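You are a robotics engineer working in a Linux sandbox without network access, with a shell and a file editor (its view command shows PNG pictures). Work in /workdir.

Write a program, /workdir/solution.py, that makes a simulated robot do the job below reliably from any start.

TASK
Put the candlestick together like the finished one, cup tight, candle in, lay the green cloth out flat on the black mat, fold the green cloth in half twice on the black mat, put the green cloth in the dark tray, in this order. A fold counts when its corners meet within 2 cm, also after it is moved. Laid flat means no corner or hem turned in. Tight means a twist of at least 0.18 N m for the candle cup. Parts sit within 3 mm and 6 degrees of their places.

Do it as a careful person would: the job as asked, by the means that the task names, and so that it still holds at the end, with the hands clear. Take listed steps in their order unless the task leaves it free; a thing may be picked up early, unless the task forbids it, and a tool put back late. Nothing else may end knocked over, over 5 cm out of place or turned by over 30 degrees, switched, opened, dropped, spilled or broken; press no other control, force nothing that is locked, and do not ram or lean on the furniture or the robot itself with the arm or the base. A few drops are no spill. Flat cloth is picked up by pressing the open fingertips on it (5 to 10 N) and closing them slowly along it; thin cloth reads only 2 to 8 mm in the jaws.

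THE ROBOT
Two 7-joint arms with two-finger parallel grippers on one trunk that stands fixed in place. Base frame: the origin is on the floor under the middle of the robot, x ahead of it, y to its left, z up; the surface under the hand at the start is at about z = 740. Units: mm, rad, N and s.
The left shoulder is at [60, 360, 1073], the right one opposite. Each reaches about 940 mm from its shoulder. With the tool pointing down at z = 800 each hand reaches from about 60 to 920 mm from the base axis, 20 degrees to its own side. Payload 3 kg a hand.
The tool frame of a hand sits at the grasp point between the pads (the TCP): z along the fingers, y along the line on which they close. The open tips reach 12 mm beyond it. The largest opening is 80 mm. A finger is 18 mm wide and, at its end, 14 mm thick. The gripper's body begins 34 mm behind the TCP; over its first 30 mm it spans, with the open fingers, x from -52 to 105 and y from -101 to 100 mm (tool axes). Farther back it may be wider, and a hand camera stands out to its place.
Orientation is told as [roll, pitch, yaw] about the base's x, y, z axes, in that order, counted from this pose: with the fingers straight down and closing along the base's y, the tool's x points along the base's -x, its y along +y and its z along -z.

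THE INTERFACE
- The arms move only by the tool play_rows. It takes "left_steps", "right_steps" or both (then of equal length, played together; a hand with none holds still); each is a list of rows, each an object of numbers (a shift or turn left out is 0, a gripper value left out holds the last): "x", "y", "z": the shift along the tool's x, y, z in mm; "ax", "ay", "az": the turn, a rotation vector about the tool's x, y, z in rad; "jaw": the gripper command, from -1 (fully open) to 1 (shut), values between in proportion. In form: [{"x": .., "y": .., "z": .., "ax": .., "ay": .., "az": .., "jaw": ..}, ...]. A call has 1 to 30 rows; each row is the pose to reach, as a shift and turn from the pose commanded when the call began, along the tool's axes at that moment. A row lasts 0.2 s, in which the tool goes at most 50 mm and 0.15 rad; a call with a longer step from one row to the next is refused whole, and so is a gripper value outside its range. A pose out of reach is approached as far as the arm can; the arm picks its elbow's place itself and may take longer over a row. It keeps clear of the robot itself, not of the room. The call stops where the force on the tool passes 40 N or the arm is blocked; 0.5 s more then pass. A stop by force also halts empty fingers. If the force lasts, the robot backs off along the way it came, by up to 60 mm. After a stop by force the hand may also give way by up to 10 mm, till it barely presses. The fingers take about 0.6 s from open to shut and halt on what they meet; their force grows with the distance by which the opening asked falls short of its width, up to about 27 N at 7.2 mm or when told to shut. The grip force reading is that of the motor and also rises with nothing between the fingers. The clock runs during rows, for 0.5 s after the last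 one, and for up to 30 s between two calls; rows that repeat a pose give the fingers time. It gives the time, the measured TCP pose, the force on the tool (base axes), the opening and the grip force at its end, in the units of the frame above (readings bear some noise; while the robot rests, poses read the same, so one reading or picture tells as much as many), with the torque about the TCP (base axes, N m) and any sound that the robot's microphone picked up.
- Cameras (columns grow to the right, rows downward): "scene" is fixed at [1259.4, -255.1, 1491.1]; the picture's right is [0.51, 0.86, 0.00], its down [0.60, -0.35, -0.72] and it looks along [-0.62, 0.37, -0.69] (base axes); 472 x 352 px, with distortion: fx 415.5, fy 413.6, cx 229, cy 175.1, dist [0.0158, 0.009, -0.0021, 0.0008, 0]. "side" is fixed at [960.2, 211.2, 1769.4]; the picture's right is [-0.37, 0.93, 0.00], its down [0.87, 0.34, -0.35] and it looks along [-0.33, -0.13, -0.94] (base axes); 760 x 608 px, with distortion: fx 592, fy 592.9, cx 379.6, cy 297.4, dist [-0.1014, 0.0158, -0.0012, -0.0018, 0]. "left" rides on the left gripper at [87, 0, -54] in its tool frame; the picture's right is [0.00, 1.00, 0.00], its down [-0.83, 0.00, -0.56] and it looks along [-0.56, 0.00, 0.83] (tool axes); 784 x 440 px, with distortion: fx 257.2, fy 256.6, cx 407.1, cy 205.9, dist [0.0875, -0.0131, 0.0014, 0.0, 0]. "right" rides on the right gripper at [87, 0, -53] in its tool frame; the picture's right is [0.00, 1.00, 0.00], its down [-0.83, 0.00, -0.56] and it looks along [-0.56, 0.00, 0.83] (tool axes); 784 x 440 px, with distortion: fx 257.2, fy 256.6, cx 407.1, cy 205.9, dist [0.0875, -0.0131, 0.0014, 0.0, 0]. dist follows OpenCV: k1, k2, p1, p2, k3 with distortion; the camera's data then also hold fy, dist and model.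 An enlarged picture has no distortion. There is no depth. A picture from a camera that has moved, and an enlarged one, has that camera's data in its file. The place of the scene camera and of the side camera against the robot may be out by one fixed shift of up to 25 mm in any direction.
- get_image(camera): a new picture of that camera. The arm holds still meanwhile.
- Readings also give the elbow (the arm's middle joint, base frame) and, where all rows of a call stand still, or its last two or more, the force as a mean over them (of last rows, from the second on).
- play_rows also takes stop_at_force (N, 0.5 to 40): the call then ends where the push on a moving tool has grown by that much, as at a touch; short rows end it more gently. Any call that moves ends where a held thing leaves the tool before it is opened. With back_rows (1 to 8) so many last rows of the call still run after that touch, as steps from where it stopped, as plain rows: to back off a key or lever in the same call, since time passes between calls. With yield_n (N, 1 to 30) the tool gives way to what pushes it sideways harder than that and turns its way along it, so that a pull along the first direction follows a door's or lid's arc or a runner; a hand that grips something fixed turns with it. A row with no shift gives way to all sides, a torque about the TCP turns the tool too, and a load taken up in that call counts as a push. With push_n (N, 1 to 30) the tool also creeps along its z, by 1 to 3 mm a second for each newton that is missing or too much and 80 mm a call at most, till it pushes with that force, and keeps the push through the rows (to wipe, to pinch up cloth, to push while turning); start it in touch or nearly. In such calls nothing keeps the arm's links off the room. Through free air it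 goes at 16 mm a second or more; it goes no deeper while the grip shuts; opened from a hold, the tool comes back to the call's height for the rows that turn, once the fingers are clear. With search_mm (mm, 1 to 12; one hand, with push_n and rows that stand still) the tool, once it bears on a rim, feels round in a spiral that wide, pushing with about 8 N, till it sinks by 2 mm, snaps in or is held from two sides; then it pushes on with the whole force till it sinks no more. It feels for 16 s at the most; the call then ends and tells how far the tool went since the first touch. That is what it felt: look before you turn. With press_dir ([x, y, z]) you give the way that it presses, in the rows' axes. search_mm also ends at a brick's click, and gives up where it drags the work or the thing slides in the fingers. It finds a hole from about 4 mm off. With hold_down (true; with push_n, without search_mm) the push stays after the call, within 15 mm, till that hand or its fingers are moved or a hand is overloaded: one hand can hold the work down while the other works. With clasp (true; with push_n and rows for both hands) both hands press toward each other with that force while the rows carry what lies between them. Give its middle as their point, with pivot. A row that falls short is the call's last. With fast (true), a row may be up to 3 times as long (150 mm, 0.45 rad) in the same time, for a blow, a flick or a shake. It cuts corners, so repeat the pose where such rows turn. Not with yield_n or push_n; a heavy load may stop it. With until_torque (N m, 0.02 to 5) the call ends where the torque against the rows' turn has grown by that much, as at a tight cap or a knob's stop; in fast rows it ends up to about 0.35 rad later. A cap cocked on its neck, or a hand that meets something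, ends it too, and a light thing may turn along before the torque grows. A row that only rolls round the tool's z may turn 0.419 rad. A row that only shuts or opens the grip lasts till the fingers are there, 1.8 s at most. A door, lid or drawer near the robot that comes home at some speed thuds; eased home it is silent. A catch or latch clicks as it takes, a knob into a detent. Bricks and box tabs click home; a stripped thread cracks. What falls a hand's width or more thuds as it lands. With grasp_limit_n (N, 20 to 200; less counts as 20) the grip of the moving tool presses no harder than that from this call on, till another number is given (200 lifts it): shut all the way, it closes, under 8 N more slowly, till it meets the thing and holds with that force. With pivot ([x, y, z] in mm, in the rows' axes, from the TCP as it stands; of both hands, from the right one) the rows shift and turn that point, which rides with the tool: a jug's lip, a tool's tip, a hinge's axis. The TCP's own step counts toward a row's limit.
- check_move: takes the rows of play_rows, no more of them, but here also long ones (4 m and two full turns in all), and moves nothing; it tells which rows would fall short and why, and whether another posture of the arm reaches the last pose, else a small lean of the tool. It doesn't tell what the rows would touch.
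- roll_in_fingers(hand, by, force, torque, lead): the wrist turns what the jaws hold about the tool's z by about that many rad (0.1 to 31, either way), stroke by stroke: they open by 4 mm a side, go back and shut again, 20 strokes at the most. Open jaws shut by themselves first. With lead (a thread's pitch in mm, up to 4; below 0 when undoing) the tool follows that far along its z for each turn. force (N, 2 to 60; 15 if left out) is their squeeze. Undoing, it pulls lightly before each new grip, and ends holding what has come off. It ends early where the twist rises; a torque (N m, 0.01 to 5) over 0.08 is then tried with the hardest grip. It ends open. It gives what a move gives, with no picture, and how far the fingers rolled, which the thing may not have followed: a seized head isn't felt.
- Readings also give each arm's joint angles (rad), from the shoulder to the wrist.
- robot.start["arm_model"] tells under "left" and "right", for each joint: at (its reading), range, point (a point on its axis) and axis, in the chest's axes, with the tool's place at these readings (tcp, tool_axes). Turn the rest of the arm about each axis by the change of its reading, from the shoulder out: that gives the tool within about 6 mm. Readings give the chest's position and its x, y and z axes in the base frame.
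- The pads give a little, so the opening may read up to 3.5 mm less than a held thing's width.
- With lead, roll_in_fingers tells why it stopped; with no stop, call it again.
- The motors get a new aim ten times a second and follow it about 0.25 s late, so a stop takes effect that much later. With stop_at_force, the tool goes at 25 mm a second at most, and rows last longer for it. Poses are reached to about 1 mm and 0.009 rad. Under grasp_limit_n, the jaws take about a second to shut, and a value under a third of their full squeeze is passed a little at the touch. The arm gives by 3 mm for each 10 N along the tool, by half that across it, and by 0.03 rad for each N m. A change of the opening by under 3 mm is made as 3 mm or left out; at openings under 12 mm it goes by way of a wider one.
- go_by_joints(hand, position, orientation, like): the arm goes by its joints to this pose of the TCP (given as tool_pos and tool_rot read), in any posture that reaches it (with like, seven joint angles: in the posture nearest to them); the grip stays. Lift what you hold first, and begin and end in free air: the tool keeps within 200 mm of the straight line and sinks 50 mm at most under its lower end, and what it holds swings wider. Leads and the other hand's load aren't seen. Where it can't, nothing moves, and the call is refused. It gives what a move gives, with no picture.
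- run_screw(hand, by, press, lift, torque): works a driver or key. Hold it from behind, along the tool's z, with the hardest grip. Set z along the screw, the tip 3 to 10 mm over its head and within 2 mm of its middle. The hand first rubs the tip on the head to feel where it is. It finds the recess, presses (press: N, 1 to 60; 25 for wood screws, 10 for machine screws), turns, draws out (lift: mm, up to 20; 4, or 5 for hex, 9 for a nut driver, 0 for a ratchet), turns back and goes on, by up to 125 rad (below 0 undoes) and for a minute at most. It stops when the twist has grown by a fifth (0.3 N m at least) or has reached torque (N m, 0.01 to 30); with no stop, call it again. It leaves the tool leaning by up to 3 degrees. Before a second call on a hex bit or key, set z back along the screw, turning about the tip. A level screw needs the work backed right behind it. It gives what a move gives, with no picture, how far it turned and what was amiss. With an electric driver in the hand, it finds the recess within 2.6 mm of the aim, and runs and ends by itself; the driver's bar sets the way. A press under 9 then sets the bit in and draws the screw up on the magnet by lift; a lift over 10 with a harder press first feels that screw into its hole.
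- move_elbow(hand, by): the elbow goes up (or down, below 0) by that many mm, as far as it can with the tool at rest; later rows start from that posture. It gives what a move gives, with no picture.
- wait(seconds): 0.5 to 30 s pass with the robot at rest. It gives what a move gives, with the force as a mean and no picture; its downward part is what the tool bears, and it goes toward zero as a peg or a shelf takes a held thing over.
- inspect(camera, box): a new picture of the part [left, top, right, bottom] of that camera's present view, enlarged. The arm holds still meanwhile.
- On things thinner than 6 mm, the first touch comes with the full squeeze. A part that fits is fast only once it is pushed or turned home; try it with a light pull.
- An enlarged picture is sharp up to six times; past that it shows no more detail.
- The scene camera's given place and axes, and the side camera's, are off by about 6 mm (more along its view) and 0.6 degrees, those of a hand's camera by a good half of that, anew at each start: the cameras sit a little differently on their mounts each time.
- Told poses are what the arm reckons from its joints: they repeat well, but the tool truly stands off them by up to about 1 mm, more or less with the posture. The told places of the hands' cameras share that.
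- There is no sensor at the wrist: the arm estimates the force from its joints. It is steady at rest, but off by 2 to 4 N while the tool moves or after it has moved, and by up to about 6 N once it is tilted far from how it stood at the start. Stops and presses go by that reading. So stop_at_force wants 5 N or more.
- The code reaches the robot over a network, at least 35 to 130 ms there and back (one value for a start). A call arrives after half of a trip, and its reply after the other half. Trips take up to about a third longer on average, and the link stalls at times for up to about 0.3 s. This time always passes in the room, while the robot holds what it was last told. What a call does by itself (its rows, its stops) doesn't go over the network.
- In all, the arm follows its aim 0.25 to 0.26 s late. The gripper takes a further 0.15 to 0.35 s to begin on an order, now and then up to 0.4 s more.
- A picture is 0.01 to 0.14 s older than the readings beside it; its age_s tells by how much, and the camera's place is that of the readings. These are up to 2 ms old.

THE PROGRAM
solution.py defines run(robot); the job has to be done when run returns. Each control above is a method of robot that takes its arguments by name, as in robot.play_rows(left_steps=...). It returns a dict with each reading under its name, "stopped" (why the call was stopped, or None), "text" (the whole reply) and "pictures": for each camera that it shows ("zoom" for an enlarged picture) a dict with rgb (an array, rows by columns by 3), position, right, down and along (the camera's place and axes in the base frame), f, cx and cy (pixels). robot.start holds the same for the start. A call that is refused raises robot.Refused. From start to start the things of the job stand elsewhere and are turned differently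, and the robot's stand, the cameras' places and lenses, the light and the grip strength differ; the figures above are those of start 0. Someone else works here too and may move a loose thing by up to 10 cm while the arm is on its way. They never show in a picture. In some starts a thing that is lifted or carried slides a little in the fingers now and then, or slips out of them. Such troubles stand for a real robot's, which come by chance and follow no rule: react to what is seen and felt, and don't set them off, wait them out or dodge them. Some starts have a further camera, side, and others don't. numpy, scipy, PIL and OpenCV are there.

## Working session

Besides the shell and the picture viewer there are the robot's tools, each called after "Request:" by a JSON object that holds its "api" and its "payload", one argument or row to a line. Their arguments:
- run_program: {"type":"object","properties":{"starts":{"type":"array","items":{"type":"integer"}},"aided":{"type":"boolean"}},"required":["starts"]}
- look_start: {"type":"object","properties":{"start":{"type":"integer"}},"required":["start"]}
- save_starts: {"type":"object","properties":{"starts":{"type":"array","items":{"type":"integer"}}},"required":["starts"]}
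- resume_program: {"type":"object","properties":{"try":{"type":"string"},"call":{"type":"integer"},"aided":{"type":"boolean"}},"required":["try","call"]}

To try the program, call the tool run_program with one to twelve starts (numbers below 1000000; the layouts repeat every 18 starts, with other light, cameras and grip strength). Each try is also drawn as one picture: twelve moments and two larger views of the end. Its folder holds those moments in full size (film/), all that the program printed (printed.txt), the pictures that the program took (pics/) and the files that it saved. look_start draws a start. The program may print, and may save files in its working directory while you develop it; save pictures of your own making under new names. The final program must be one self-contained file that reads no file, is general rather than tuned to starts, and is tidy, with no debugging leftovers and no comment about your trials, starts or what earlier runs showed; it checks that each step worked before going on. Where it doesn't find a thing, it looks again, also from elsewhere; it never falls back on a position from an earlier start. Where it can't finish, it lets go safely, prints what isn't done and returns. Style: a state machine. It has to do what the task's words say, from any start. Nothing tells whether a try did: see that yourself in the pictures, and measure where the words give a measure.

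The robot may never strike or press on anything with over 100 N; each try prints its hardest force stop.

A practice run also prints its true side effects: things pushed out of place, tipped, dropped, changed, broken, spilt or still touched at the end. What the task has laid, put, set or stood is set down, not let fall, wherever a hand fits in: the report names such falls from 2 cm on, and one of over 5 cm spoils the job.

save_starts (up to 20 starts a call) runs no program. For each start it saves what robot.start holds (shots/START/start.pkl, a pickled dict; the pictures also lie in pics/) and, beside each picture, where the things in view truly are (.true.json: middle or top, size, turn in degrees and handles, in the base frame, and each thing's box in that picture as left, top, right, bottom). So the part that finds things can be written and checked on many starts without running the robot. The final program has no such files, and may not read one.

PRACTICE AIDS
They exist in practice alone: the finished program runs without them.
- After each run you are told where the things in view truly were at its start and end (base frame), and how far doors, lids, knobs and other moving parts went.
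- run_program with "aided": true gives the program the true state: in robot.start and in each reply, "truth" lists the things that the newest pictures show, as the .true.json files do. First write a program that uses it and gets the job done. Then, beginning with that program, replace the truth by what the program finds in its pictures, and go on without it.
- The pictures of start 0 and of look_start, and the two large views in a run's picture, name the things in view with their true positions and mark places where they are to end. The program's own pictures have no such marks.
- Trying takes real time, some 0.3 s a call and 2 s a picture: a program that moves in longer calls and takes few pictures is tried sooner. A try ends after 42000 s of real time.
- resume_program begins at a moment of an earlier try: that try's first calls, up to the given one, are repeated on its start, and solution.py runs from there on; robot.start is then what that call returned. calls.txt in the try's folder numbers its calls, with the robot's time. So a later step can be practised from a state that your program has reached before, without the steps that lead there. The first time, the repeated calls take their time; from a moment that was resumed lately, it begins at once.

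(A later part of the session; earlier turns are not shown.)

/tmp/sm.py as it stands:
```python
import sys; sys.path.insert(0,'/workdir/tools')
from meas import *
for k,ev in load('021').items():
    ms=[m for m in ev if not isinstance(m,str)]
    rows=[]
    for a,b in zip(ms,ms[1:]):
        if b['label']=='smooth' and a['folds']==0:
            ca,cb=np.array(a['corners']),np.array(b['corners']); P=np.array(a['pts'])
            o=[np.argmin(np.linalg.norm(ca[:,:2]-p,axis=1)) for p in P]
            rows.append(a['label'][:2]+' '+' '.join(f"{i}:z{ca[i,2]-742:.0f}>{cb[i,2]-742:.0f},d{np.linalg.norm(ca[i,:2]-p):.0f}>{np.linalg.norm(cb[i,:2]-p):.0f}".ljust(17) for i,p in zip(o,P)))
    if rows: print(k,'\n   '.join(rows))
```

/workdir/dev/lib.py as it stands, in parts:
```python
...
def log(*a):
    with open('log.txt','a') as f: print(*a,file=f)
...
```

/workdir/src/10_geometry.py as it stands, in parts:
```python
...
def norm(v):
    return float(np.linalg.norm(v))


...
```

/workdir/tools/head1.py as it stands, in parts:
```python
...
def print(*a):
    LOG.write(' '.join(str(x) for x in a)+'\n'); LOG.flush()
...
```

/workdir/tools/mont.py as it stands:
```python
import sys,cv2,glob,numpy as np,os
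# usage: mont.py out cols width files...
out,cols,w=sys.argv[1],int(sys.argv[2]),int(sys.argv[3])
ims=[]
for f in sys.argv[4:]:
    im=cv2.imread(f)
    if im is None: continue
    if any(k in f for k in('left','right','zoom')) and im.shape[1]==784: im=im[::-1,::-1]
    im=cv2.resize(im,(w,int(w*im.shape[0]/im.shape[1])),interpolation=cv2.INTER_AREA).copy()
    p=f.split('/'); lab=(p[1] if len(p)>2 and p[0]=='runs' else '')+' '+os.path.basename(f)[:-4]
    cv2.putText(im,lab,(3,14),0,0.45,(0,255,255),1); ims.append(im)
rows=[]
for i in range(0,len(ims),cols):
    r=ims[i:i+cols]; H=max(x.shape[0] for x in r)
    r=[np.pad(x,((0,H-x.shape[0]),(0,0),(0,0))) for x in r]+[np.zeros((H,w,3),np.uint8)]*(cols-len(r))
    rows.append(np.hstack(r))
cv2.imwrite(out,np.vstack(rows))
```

```bash
cd /workdir
cat tools/sm.py tools/flat.py tools/meas.py; python tools/sm.py 046 | head -80
```

```text
import sys,glob,json,numpy as np
np.set_printoptions(suppress=True,precision=0,linewidth=220)
for run in sys.argv[1:]:
  for d in sorted(glob.glob(f'/workdir/runs/{run}_start*'),key=lambda d:int(d.split('start')[-1])):
    last=None
    for l in open(d+'/log.txt'):
        if l.startswith('MEAS'):
            m=json.loads(l[5:])
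            if m['label']=='smooth' and m['corners'] and last['corners']:
                c0=np.array(last['corners']); c=np.array(m['corners']); P=np.array(last['pts']); o=[np.argmin(np.linalg.norm(c0[:,:2]-p,axis=1)) for p in P]
                print(d[-2:],f"#{m['shot']:2d}",f"{last['label']:6s}",o,'z',c0[o,2]-742,'->',c[o,2]-742,'m',round(last['misfit']),'->',round(m['misfit']),np.array(m['sides']),np.array(m['gaps']),round(m['area']/292**2,3),m['open'],f"{m['t']-last['t']:.0f}s")
            last=m
import sys,glob,json,numpy as np,cv2
np.set_printoptions(suppress=True,precision=0,linewidth=220)
ims=[]
for run in sys.argv[1:]:
  for d in sorted(glob.glob(f'/workdir/runs/{run}_start*'),key=lambda d:int(d.split('start')[-1])):
    for l in open(d+'/log.txt'):
        if l.startswith('MEAS'):
            m=json.loads(l[5:])
            if m['folds']==0 and m['corners'] and m['area']>.93*292**2 and m['label']!='smooth':
                c=np.array(m['corners']); P=np.array(m['pts']); o=[int(np.argmin(np.linalg.norm(c[:,:2]-p,axis=1))) for p in P]
                print(d[-2:],f"#{m['shot']:2d}",f"{m['label']:6s}",'z',c[o,2]-742,'in',np.linalg.norm(c[o,:2]-P,axis=1),'m',round(m['misfit']),np.array(m['sides']),np.array(m['gaps']),round(m['area']/292**2,3),m['open'])
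                im=cv2.imread(f"{d}/top_{m['shot']:02d}.png")[30:410,30:410]; im=cv2.resize(im,(240,240),interpolation=cv2.INTER_AREA); cv2.putText(im,f"{d[-2:]}#{m['shot']} m{m['misfit']:.0f}",(40,120),0,.6,(0,0,255),2); ims.append(im)
while len(ims)%8: ims.append(0*ims[0])
cv2.imwrite('/workdir/view/a.png',np.vstack([np.hstack(ims[i:i+8]) for i in range(0,len(ims),8)]))
import sys,glob,json,itertools,numpy as np
np.set_printoptions(suppress=True,precision=0,linewidth=200)
def load(run):
    out={}
    for d in sorted(glob.glob(f'/workdir/runs/{run}_start*'),key=lambda d:int(d.split('start')[-1])):
        ev=[]
        for l in open(d+'/log.txt'):
            if l.startswith('MEAS'): m=json.loads(l[5:]); m['dir']=d; ev.append(m)
            elif l.startswith('SETBACK'): ev.append(l.strip())
        out[int(d.split('start')[-1])]=ev
    return out
def D(c,n=3): return max(np.linalg.norm((a-b)[:n]) for a,b in itertools.combinations(c,2))
def pairs(c):
    o=np.argsort(c[:,1]); return c[o[0]]-c[o[1]],c[o[2]]-c[o[3]]
def brief(m):
    if isinstance(m,str): return '!'+m.split()[1][:6]+':'+m.split()[4][:5]
    c=np.array(m['corners'] or np.zeros((4,3))); l=m['label'][:2] if not m['label'].startswith('fold') else 'F'+str(m['folds'])
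    if m['folds']==0:
        s=np.linalg.norm(c-np.roll(c,-1,0),axis=1).min()
        return f"{l}{(m['open'] or 0)*100:.0f}"+(f"(m{m['misfit']:.0f} s{s:.0f})" if (m['open'] or 0)>0.9 else '')
    if m['folds']==1: a,b=pairs(c); return f"[{l} m{m['misfit']:.0f} {np.linalg.norm(a):.0f},{np.linalg.norm(b):.0f}]"
    return f"<{l} m{m['misfit']:.0f} D{D(c,2):.0f}/{D(c):.0f}>"
if __name__=='__main__':
    for k,ev in load(sys.argv[1]).items():
        ev=[e for e in ev if not isinstance(e,str) or e.split()[1] in('spread','smooth','fold_first','fold_second','stow','unfold','put_cloth_down') or 'judge' in e]
        if ev: print(k,' '.join(map(brief,ev)).replace(' un','\n     un'))
def residuals(c):
    """each true corner's distance from the square fitted to the best three"""
    I=np.array([[-1,-1],[1,-1],[1,1],[-1,1.]])*146; best=None
    for S in (I,I[::-1]):
        for drop in range(4):
            k=[i for i in range(4) if i!=drop]; a=S[k]-S[k].mean(0); b=c[k,:2]-c[k,:2].mean(0)
            th=np.arctan2((a[:,0]*b[:,1]-a[:,1]*b[:,0]).sum(),(a*b).sum()); R=np.array([[np.cos(th),-np.sin(th)],[np.sin(th),np.cos(th)]])
            r=np.linalg.norm((S-S[k].mean(0))@R.T+c[k,:2].mean(0)-c[:,:2],axis=1)
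            if best is None or r[k].sum()<best[0]: best=(r[k].sum(),r)
    return best[1]
def by_place(m):
    """(corner number, residual, height, gap) for NR FR FL NL"""
    c=np.array(m['corners']); r=residuals(c); out=[]
    for p,g in zip(m['pts'],m['gaps']):
        i=int(np.argmin(np.linalg.norm(c[:,:2]-p,axis=1))); out.append((i,r[i],c[i,2]-742,g))
    return out
60 # 6 toward [np.int64(3), np.int64(2), np.int64(1), np.int64(0)] z [10. 15.  1.  2.] -> [7. 9. 1. 1.] m 16 -> 11 [287. 295. 281. 297.] [ 2. -0.  3.  2.] 0.987 0.95 44s
60 # 8 away   [np.int64(2), np.int64(3), np.int64(0), np.int64(1)] z [ 1.  6. 15.  9.] -> [ 1.  6. 14.  6.] m 14 -> 13 [279. 294. 291. 296.] [-0. -5.  6. -0.] 1.015 0.97 39s
60 #19 away   [np.int64(3), np.int64(0), np.int64(1), np.int64(2)] z [ 1. 19. 18.  1.] -> [ 1. 16. 20.  1.] m 13 -> 10 [284. 284. 290. 296.] [ 1. -1.  6.  2.] 1.0 0.97 37s
60 #21 toward [np.int64(3), np.int64(0), np.int64(1), np.int64(2)] z [ 1. 15. 21.  1.] -> [ 1. 15. 20.  1.] m 15 -> 14 [278. 288. 282. 297.] [ 4. -2.  6.  2.] 0.977 0.93 44s
60 #26 toward [np.int64(0), np.int64(3), np.int64(2), np.int64(1)] z [ 1. 14. 15.  1.] -> [ 1. 14. 15.  1.] m 17 -> 10 [286. 292. 295. 288.] [ 6. -0. -0.  5.] 0.987 0.95 36s
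60 #28 away   [np.int64(3), np.int64(0), np.int64(1), np.int64(2)] z [ 1. 14. 22.  2.] -> [ 1. 14. 18.  1.] m 17 -> 12 [280. 286. 295. 294.] [ 1. -5.  1.  3.] 0.997 0.97 27s
61 # 5 toward [np.int64(0), np.int64(1), np.int64(2), np.int64(3)] z [1. 9. 1. 2.] -> [1. 8. 1. 1.] m 15 -> 10 [282. 294. 291. 297.] [-3.  1. -0.  0.] 1.01 0.98 44s
61 # 7 away   [np.int64(1), np.int64(0), np.int64(3), np.int64(2)] z [ 1. 16. 15.  3.] -> [ 1. 16. 15.  3.] m 14 -> 15 [277. 293. 291. 299.] [ 3. -5.  0.  0.] 1.01 0.97 20s
61 #19 toward [np.int64(1), np.int64(2), np.int64(3), np.int64(0)] z [ 1.  1. 13.  1.] -> [ 1.  1. 13.  1.] m 22 -> 23 [282. 290. 269. 295.] [  4.   4. -11.   2.] 0.958 0.93 44s
62 # 9 toward [np.int64(0), np.int64(3), np.int64(2), np.int64(1)] z [ 1.  1. 12.  2.] -> [1. 1. 7. 1.] m 9 -> 8 [297. 295. 287. 295.] [ 5.  3. -0. -7.] 0.993 0.95 36s
62 #11 away   [np.int64(3), np.int64(0), np.int64(1), np.int64(2)] z [ 3. 15. 18.  2.] -> [ 3. 14. 18.  2.] m 12 -> 12 [283. 296. 280. 294.] [-0. -4. -4.  1.] 0.993 0.96 38s
62 #21 away   [np.int64(3), np.int64(0), np.int64(1), np.int64(2)] z [ 2. 16.  6.  6.] -> [ 3. 14.  5.  5.] m 26 -> 41 [274. 296. 251. 295.] [ 5. -8.  1. -2.] 0.916 0.87 44s
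63 # 5 toward [np.int64(0), np.int64(1), np.int64(2), np.int64(3)] z [16. 19.  1.  1.] -> [11. 14.  1.  1.] m 17 -> 13 [280. 292. 279. 292.] [-7.  0.  1. -1.] 1.003 0.96 43s
63 #12 away   [np.int64(1), np.int64(2), np.int64(3), np.int64(0)] z [ 1.  1. 13. 11.] -> [ 1.  1. 11.  9.] m 23 -> 21 [296. 276. 293. 271.] [4. 1. 1. 2.] 0.955 0.92 45s
63 #14 toward [np.int64(1), np.int64(2), np.int64(3), np.int64(0)] z [ 1.  1. 11. 11.] -> [ 1.  1. 11. 12.] m 13 -> 8 [285. 290. 285. 292.] [ 5.  1.  2. -5.] 0.979 0.95 38s
63 #17 toward [np.int64(2), np.int64(1), np.int64(0), np.int64(3)] z [ 2. 13.  1.  1.] -> [ 1. 13.  1.  1.] m 11 -> 8 [294. 293. 284. 297.] [3. 2. 2. 5.] 0.99 0.95 36s
63 #19 away   [np.int64(1), np.int64(2), np.int64(3), np.int64(0)] z [ 1. 11. 18. 13.] -> [ 1. 11. 17. 11.] m 10 -> 6 [288. 289. 289. 297.] [ 4. -6.  1. -1.] 1.019 0.97 28s
63 #29 toward [np.int64(0), np.int64(3), np.int64(2), np.int64(1)] z [ 2.  1.  8. 14.] -> [ 2.  1.  8. 10.] m 14 -> 11 [285. 294. 294. 294.] [ 0.  7. -0.  3.] 1.004 0.97 38s
64 # 5 toward [np.int64(0), np.int64(1), np.int64(2), np.int64(3)] z [15. 18.  1.  1.] -> [15. 10.  1.  1.] m 16 -> 7 [293. 290. 291. 299.] [ 3. -1.  1.  2.] 1.008 0.98 38s
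65 #14 toward [np.int64(3), np.int64(0), np.int64(1), np.int64(2)] z [ 1. 11. 15.  1.] -> [ 1. 11. 15.  1.] m 12 -> 13 [292. 279. 287. 290.] [ 2.  2. -3.  2.] 0.999 0.97 20s
65 #17 fold_second [np.int64(2), np.int64(3), np.int64(3), np.int64(0)] z [23.  6.  6.  5.] -> [14.  5.  5.  4.] m 8 -> 10 [149. 151. 150. 147.] [-2.  6.  1.  3.] 0.263 0.26 26s
65 #24 toward [np.int64(1), np.int64(2), np.int64(3), np.int64(0)] z [21.  9.  1.  6.] -> [9. 9. 1. 6.] m 16 -> 6 [295. 288. 290. 297.] [4. 3. 0. 0.] 1.01 0.99 20s
66 # 4 away   [np.int64(3), np.int64(0), np.int64(1), np.int64(2)] z [ 3.  4. 24.  1.] -> [ 3.  4. 20.  1.] m 11 -> 10 [294. 282. 295. 297.] [2. 2. 1. 2.] 0.999 0.98 32s
66 #15 toward [np.int64(1), np.int64(0), np.int64(3), np.int64(2)] z [ 1.  1. 17.  1.] -> [ 1.  1. 11.  3.] m 21 -> 20 [293. 288. 272. 300.] [ 7.  1. -4. -6.] 0.991 0.97 43s
66 #17 away   [np.int64(0), np.int64(1), np.int64(2), np.int64(3)] z [ 8. 22. 12.  1.] -> [ 7. 20. 12.  1.] m 8 -> 8 [285. 297. 284. 299.] [ 4. -2. -4.  0.] 0.99 0.96 20s
66 #26 toward [np.int64(2), np.int64(1), np.int64(0), np.int64(3)] z [1. 1. 1. 2.] -> [1. 1. 1. 1.] m 11 -> 12 [280. 284. 287. 295.] [-1.  4.  1.  4.] 0.966 0.93 45s
66 #28 away   [np.int64(1), np.int64(2), np.int64(3), np.int64(0)] z [17. 17. 19.  8.] -> [15. 15. 12.  7.] m 29 -> 28 [264. 288. 271. 293.] [-1. -0.  1.  3.] 0.919 0.89 44s
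67 #13 away   [np.int64(2), np.int64(1), np.int64(0), np.int64(3)] z [8. 9. 1. 1.] -> [ 8. 10.  4.  1.] m 20 -> 7 [293. 289. 287. 296.] [ 2.  4. -0. -0.] 1.0 0.96 40s
67 #15 toward [np.int64(2), np.int64(1), np.int64(0), np.int64(3)] z [8. 1. 3. 2.] -> [7. 1. 2. 3.] m 24 -> 24 [284. 296. 280. 290.] [-2. 15.  0.  5.] 0.975 0.95 44s
67 #17 away   [np.int64(1), np.int64(2), np.int64(3), np.int64(0)] z [ 6.  3. 25.  7.] -> [ 6.  3. 23.  5.] m 19 -> 13 [290. 285. 279. 298.] [ 5.  1. -5.  0.] 0.996 0.96 26s
67 #26 away   [np.int64(2), np.int64(3), np.int64(0), np.int64(1)] z [ 7. 18. 15. 19.] -> [ 7. 18. 11. 14.] m 27 -> 26 [293. 266. 293. 294.] [-1. -5. -2.  2.] 0.989 0.95 38s
68 # 5 toward [np.int64(0), np.int64(1), np.int64(2), np.int64(3)] z [ 1. 18.  1.  1.] -> [ 1. 15.  1.  1.] m 10 -> 13 [279. 290. 284. 297.] [-0.  1.  1.  2.] 0.986 0.95 46s
68 # 8 toward [np.int64(1), np.int64(0), np.int64(3), np.int64(2)] z [ 1.  7. 12.  3.] -> [ 1.  4. 12.  1.] m 24 -> 24 [280. 297. 268. 296.] [ 2.  2. -4. -8.] 0.991 0.97 38s
68 #10 away   [np.int64(0), np.int64(1), np.int64(2), np.int64(3)] z [ 1. 19. 10.  3.] -> [ 1. 19. 10.  3.] m 12 -> 10 [282. 292. 284. 300.] [ 5.  0. -7.  1.] 1.009 0.97 20s
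68 #12 toward [np.int64(0), np.int64(1), np.int64(2), np.int64(3)] z [ 3. 21.  9.  1.] -> [ 1. 18.  9.  1.] m 25 -> 22 [290. 294. 270. 302.] [ 1.  1. -4. -5.] 1.006 0.97 21s
68 #21 away   [np.int64(2), np.int64(1), np.int64(0), np.int64(3)] z [4. 1. 5. 5.] -> [3. 3. 1. 5.] m 12 -> 11 [288. 291. 294. 295.] [1. 7. 3. 3.] 0.994 0.97 43s
69 # 5 toward [np.int64(0), np.int64(1), np.int64(2), np.int64(3)] z [3. 1. 1. 1.] -> [1. 1. 1. 1.] m 23 -> 9 [285. 294. 293. 301.] [1. 2. 0. 2.] 1.016 0.99 36s
69 #17 toward [np.int64(3), np.int64(2), np.int64(1), np.int64(0)] z [11.  6.  7.  5.] -> [11.  6.  7.  5.] m 5 -> 6 [288. 289. 293. 295.] [-1. -4. -2.  4.] 1.008 0.97 13s
71 # 5 toward [np.int64(0), np.int64(1), np.int64(2), np.int64(3)] z [1. 7. 1. 1.] -> [1. 6. 1. 1.] m 17 -> 15 [277. 294. 289. 296.] [-6.  0.  1.  1.] 1.01 0.98 19s
```

```bash
cd /workdir; f=""; for i in 05 06 07 08 09 10 11 12; do f="$f runs/046_start66/top_$i.png"; done; for i in 07 08 09 10 11 12 13 14; do f="$f runs/046_start69/top_$i.png"; done; for i in 02 03 04 05 06 07 08 09; do f="$f runs/046_start67/top_$i.png"; done;  for i in 04 05 06 07 08 09 10 11; do f="$f runs/046_start65/top_$i.png"; done; python tools/mont.py view/a.png 8 240 $f; grep -A0 "^pinched" runs/046_start66/log.txt | head -14
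```

```text
pinched {'left': (6.7, array([740.2,   8.5]), array([0.4, 0.9]), -0.4)}
--
pinched {'left': (2.9, array([816.7, 213.4]), array([ 0.8, -0.7]), -2.3), 'right': (2.9, array([665.4,  50.8]), array([ 1. , -0.2]), 1.4)}
--
pinched {'left': (2.4, array([755.6, 207. ]), array([-1. ,  0.1]), -1.6), 'right': (2.2, array([739.8, -31.2]), array([-1. ,  0.1]), 1.5)}
--
pinched {'left': (3.4, array([671.2,  12.9]), array([ 1. , -0.1]), -1.6)}
--
pinched {'left': (3.6, array([823.9, 160.9]), array([-1.,  0.]), -1.6)}
--
pinched {'left': (3.8, array([624.3, 157.1]), array([ 0.9, -0.3]), -1.9)}
--
pinched {'left': (3.4, array([732.9, 112.9]), array([ 0.7, -0.7]), -2.4)}
--
```

View /workdir/view/a.png

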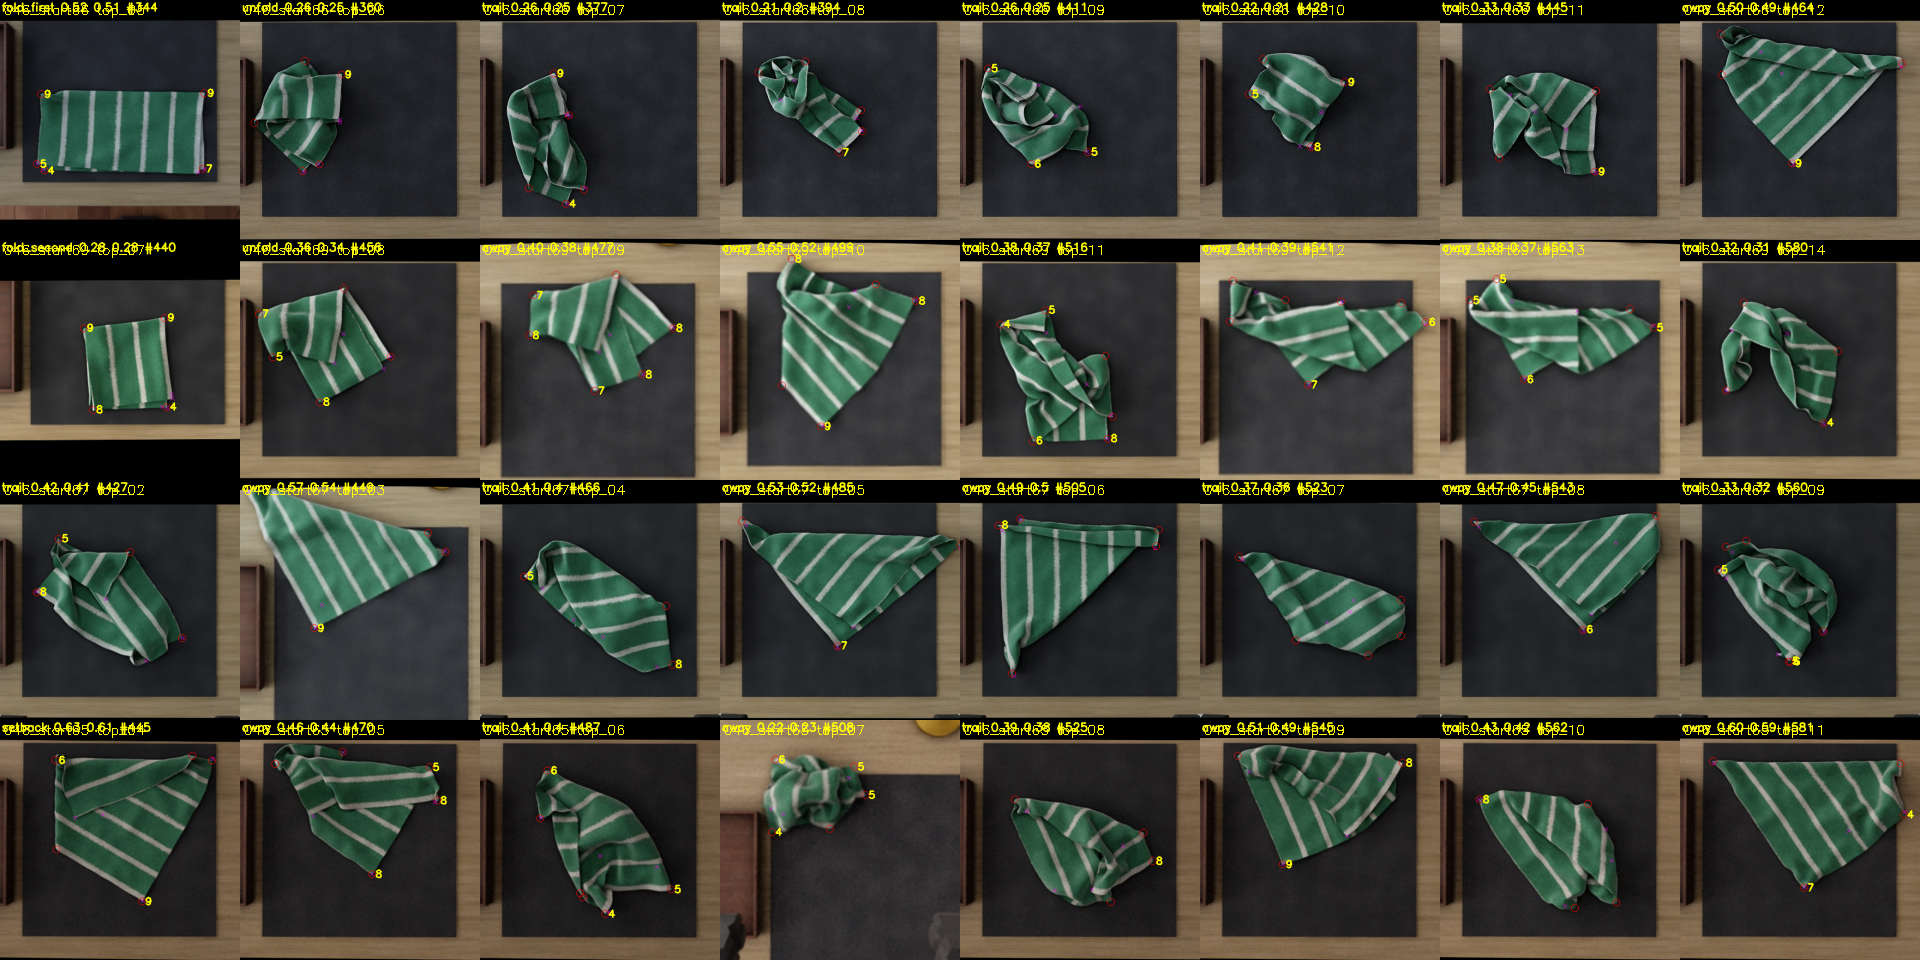

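```bash
cd /workdir; cat > tools/layers.py <<'E'
import sys,glob,json,re,numpy as np
rows=[]
for run in sys.argv[1:]:
  for d in sorted(glob.glob(f'/workdir/runs/{run}_start*'),key=lambda d:int(d.split('start')[-1])):
    last=None; pin=None; span=None
    for l in open(d+'/log.txt'):
        if l.startswith('pinched'):
            pin=[(h[0],float(w),np.array([float(x),float(y)])) for h,w,x,y in re.findall(r"'(left|right)': \(([\d.]+), array\(\[\s*([-\d.]+)\s*,\s*([-\d.]+)\s*\]",l)]
        if l.startswith('span'): span=int(l.split()[1])
        if l.startswith('MEAS'):
            m=json.loads(l[5:])
            if last and pin and last['corners'] and m['label'] in('trail','away','toward','unfold') and last['area']/292**2<0.8:
                c=np.array(last['corners'])[:,:2]
                s=' '.join(f"{h}{w:.1f}({','.join(str(k) for k in np.flatnonzero(np.linalg.norm(c-p,axis=1)<58))})" for h,w,p in pin)
                rows.append((m['label'],last['area']/292**2,f"{d[-2:]}#{m['shot']:<2d} {m['label']:6s} {last['area']/292**2*100:.0f}->{m['area']/292**2*100:.0f} {s} {span if len(pin)>1 else ''}"))
            last=m; pin=None
out=[r[2] for r in sorted(rows)]
h=(len(out)+2)//3
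for i in range(h): print(' | '.join(f'{s:52s}' for s in out[i::h]))
E
python tools/layers.py 046
```

```text
62#3  away   28->68 l3.5(1) r4.4(2) 184              | 60#14 away   56->61 l3.0(1) r2.8() 211               | 62#16 trail  22->37 l4.2(0,1,2,3)                   
65#3  away   29->64 l3.0() r3.6(1) 241               | 65#12 away   60->84 l3.2(1) r3.6(0) 189              | 66#11 trail  22->33 l2.9(1,3)                       
60#13 away   29->56 l2.0(1) r4.5(2,3) 166            | 60#15 away   61->84 l4.0(1) r3.0(0) 222              | 61#13 trail  22->29 l3.4()                          
71#3  away   30->50 l4.0(3) r2.9(0) 228              | 65#5  away   63->46 l2.4() r3.0(0) 244               | 66#21 trail  22->29 l3.8()                          
64#3  away   30->60 l8.4() r2.8() 264                | 62#20 away   67->90 l7.5(1) r2.6(0) 241              | 65#8  trail  22->39 l2.6(0,1,2)                     
63#3  away   30->68 l4.0() r3.1(0,1) 210             | 62#4  away   68->82 l3.5(0) r2.9(3) 159              | 69#25 trail  23->35 l3.3(0,1,3)                     
61#3  away   30->73 l2.5() r3.6(1) 236               | 62#6  toward 33->84 l2.6(2) r3.1(0,1,3) 227          | 67#21 trail  24->39 l3.0(0,3)                       
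60#3  away   31->83 l2.5(0) r10.2(3) 248             | 69#26 toward 35->55 l3.9(0,1) r11.4(2,3) 203         | 67#20 trail  25->24 l3.8(1)                         
69#15 away   32->78 l4.2(1) r2.1(2) 238              | 62#17 toward 37->33 l2.6(1,2) r3.5(0,3) 215          | 63#24 trail  25->54 l2.9(0,1,2,3)                   
61#17 away   32->74 l2.5() r2.9() 175                | 67#22 toward 39->38 l3.0() r6.7(2) 207               | 66#7  trail  26->26 l3.6()                          
63#27 away   33->72 l3.1(2) r10.1(0) 263             | 68#19 toward 41->47 l2.1() r1.9(1) 226               | 66#10 trail  26->22 l2.2()                          
62#18 away   33->38 l3.5(1,2) r3.1() 246             | 65#21 toward 46->84 l2.4(3) r8.6(2) 224              | 60#12 trail  26->29 l3.0(0,1)                       
69#3  away   33->82 l2.1() r10.8(1) 277              | 71#4  toward 50->101 l2.9(3) r2.9(0) 233             | 66#8  trail  26->21 l3.8(1,2)                       
68#3  away   33->73 l3.8() r3.1(1) 189               | 64#4  toward 60->97 l2.8(3) r2.8(0,1) 214            | 63#10 trail  28->47 l1.1(2,3)                       
66#12 away   33->50 l4.1() r2.6(0) 288               | 63#4  toward 68->99 l2.9(3) r2.9(0) 221              | 66#22 trail  29->31 l0.5(0,1)                       
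67#10 away   33->89 l2.7(1,3) r2.1(2) 212            | 63#28 toward 72->99 l2.5(1) r2.9(0) 210              | 61#14 trail  29->38 l2.9(0,1,3)                     
69#9  away   36->40 l4.2() r1.8(0,1) 228             | 61#4  toward 73->100 l2.9(3) r2.5(0) 218             | 66#23 trail  31->37 l2.6(0,1)                       
66#24 away   37->88 l2.4(0) r2.9(2) 251              | 68#4  toward 73->99 l2.5(3) r2.5(0) 222              | 69#14 trail  38->32 l2.7(1)                         
67#8  away   37->47 l2.9(0) r4.9() 290               | 61#18 toward 74->96 l2.9(0) r2.5(1) 216              | 65#6  trail  46->41 l2.4(1)                         
61#15 away   38->66 l6.1(1) r2.9(2) 194              | 67#24 toward 74->94 l1.9(0) r4.0(3) 207              | 67#9  trail  47->33 l3.4(1,3)                       
62#19 away   38->67 l3.5(1,2) r2.6(0,3) 247          | 66#14 toward 77->97 l2.6(2) r2.6(1) 217              | 67#7  trail  49->37 l4.2(0)                         
67#23 away   38->74 l2.3(1) r4.9(2) 189              | 69#16 toward 78->101 l1.8(0) r2.4(3) 225             | 65#10 trail  51->43 l1.8(2)                         
69#12 away   38->41 l3.0(0) r3.0(1,2) 292            | 68#17 trail  17->43 l4.0()                           | 69#11 trail  55->38 l3.0(0)                         
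65#9  away   39->51 l10.6(1) r4.2(3) 250             | 69#24 trail  18->23 l3.6(0,1)                        | 67#4  trail  57->41 l2.9(0,2)                       
69#10 away   40->55 l3.0() r1.5(1) 254               | 63#23 trail  19->25 l4.3()                           | 63#26 trail  59->33 l2.0(2)                         
67#5  away   41->53 l1.9(0) r2.7(2) 294              | 69#23 trail  20->18 l5.7()                           | 61#16 trail  66->32 l2.9(3)                         
65#7  away   41->22 l2.2(1) r2.2(3) 287              | 64#2  trail  20->30 l8.8(3)                          | 60#11 unfold 24->26 l6.0(1)                         
69#13 away   41->38 l3.3(0) r2.4(2) 227              | 65#2  trail  20->29 l3.2(3)                          | 62#15 unfold 27->22 l5.7()                          
66#3  away   42->99 l2.9(1) r2.9(0,2) 223            | 66#2  trail  20->42 l6.7(1)                          | 65#19 unfold 27->21 l13.6()                         
67#3  away   42->57 l6.8(3) r2.1(1) 319              | 61#2  trail  20->30 l3.1(3)                          | 61#11 unfold 27->22 l4.1()                          
68#18 away   43->41 l2.5() r2.1(0) 241               | 60#2  trail  20->31 l6.8(1)                          | 68#16 unfold 27->17 l5.8()                          
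65#11 away   43->60 l2.4(2) r3.6() 290               | 68#2  trail  20->33 l3.0(3)                          | 63#22 unfold 27->19 l11.5()                         
63#11 away   47->95 l2.5(3) r2.5(2) 171              | 71#2  trail  20->30 l2.9(3)                          | 66#20 unfold 28->22 l5.5()                          
68#20 away   47->99 l2.2(0) r2.2(1) 240              | 67#2  trail  20->42 l2.7(3)                          | 69#8  unfold 28->36 l3.3()                          
61#22 away   48->101 l3.2(0) r2.0(1) 222             | 63#2  trail  20->30 l3.1(3)                          | 69#22 unfold 28->20 l4.8()                          
60#24 away   49->100 l2.8(2) r3.0(3) 224             | 69#2  trail  20->33 l2.7(3)                          | 63#9  unfold 49->28 l3.2()                          
66#13 away   50->77 l2.9(3) r1.9(0) 232              | 66#9  trail  21->26 l3.4()                           | 67#19 unfold 52->25 l4.9()                          
67#6  away   53->49 l3.2(1,3) r2.1(2) 249            | 62#2  trail  21->28 l4.4(1)                          | 66#6  unfold 52->26 l3.4()                          
63#25 away   54->59 l2.0(1) r3.4(3) 294              | 65#20 trail  21->46 l2.4(1,3)                       
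```

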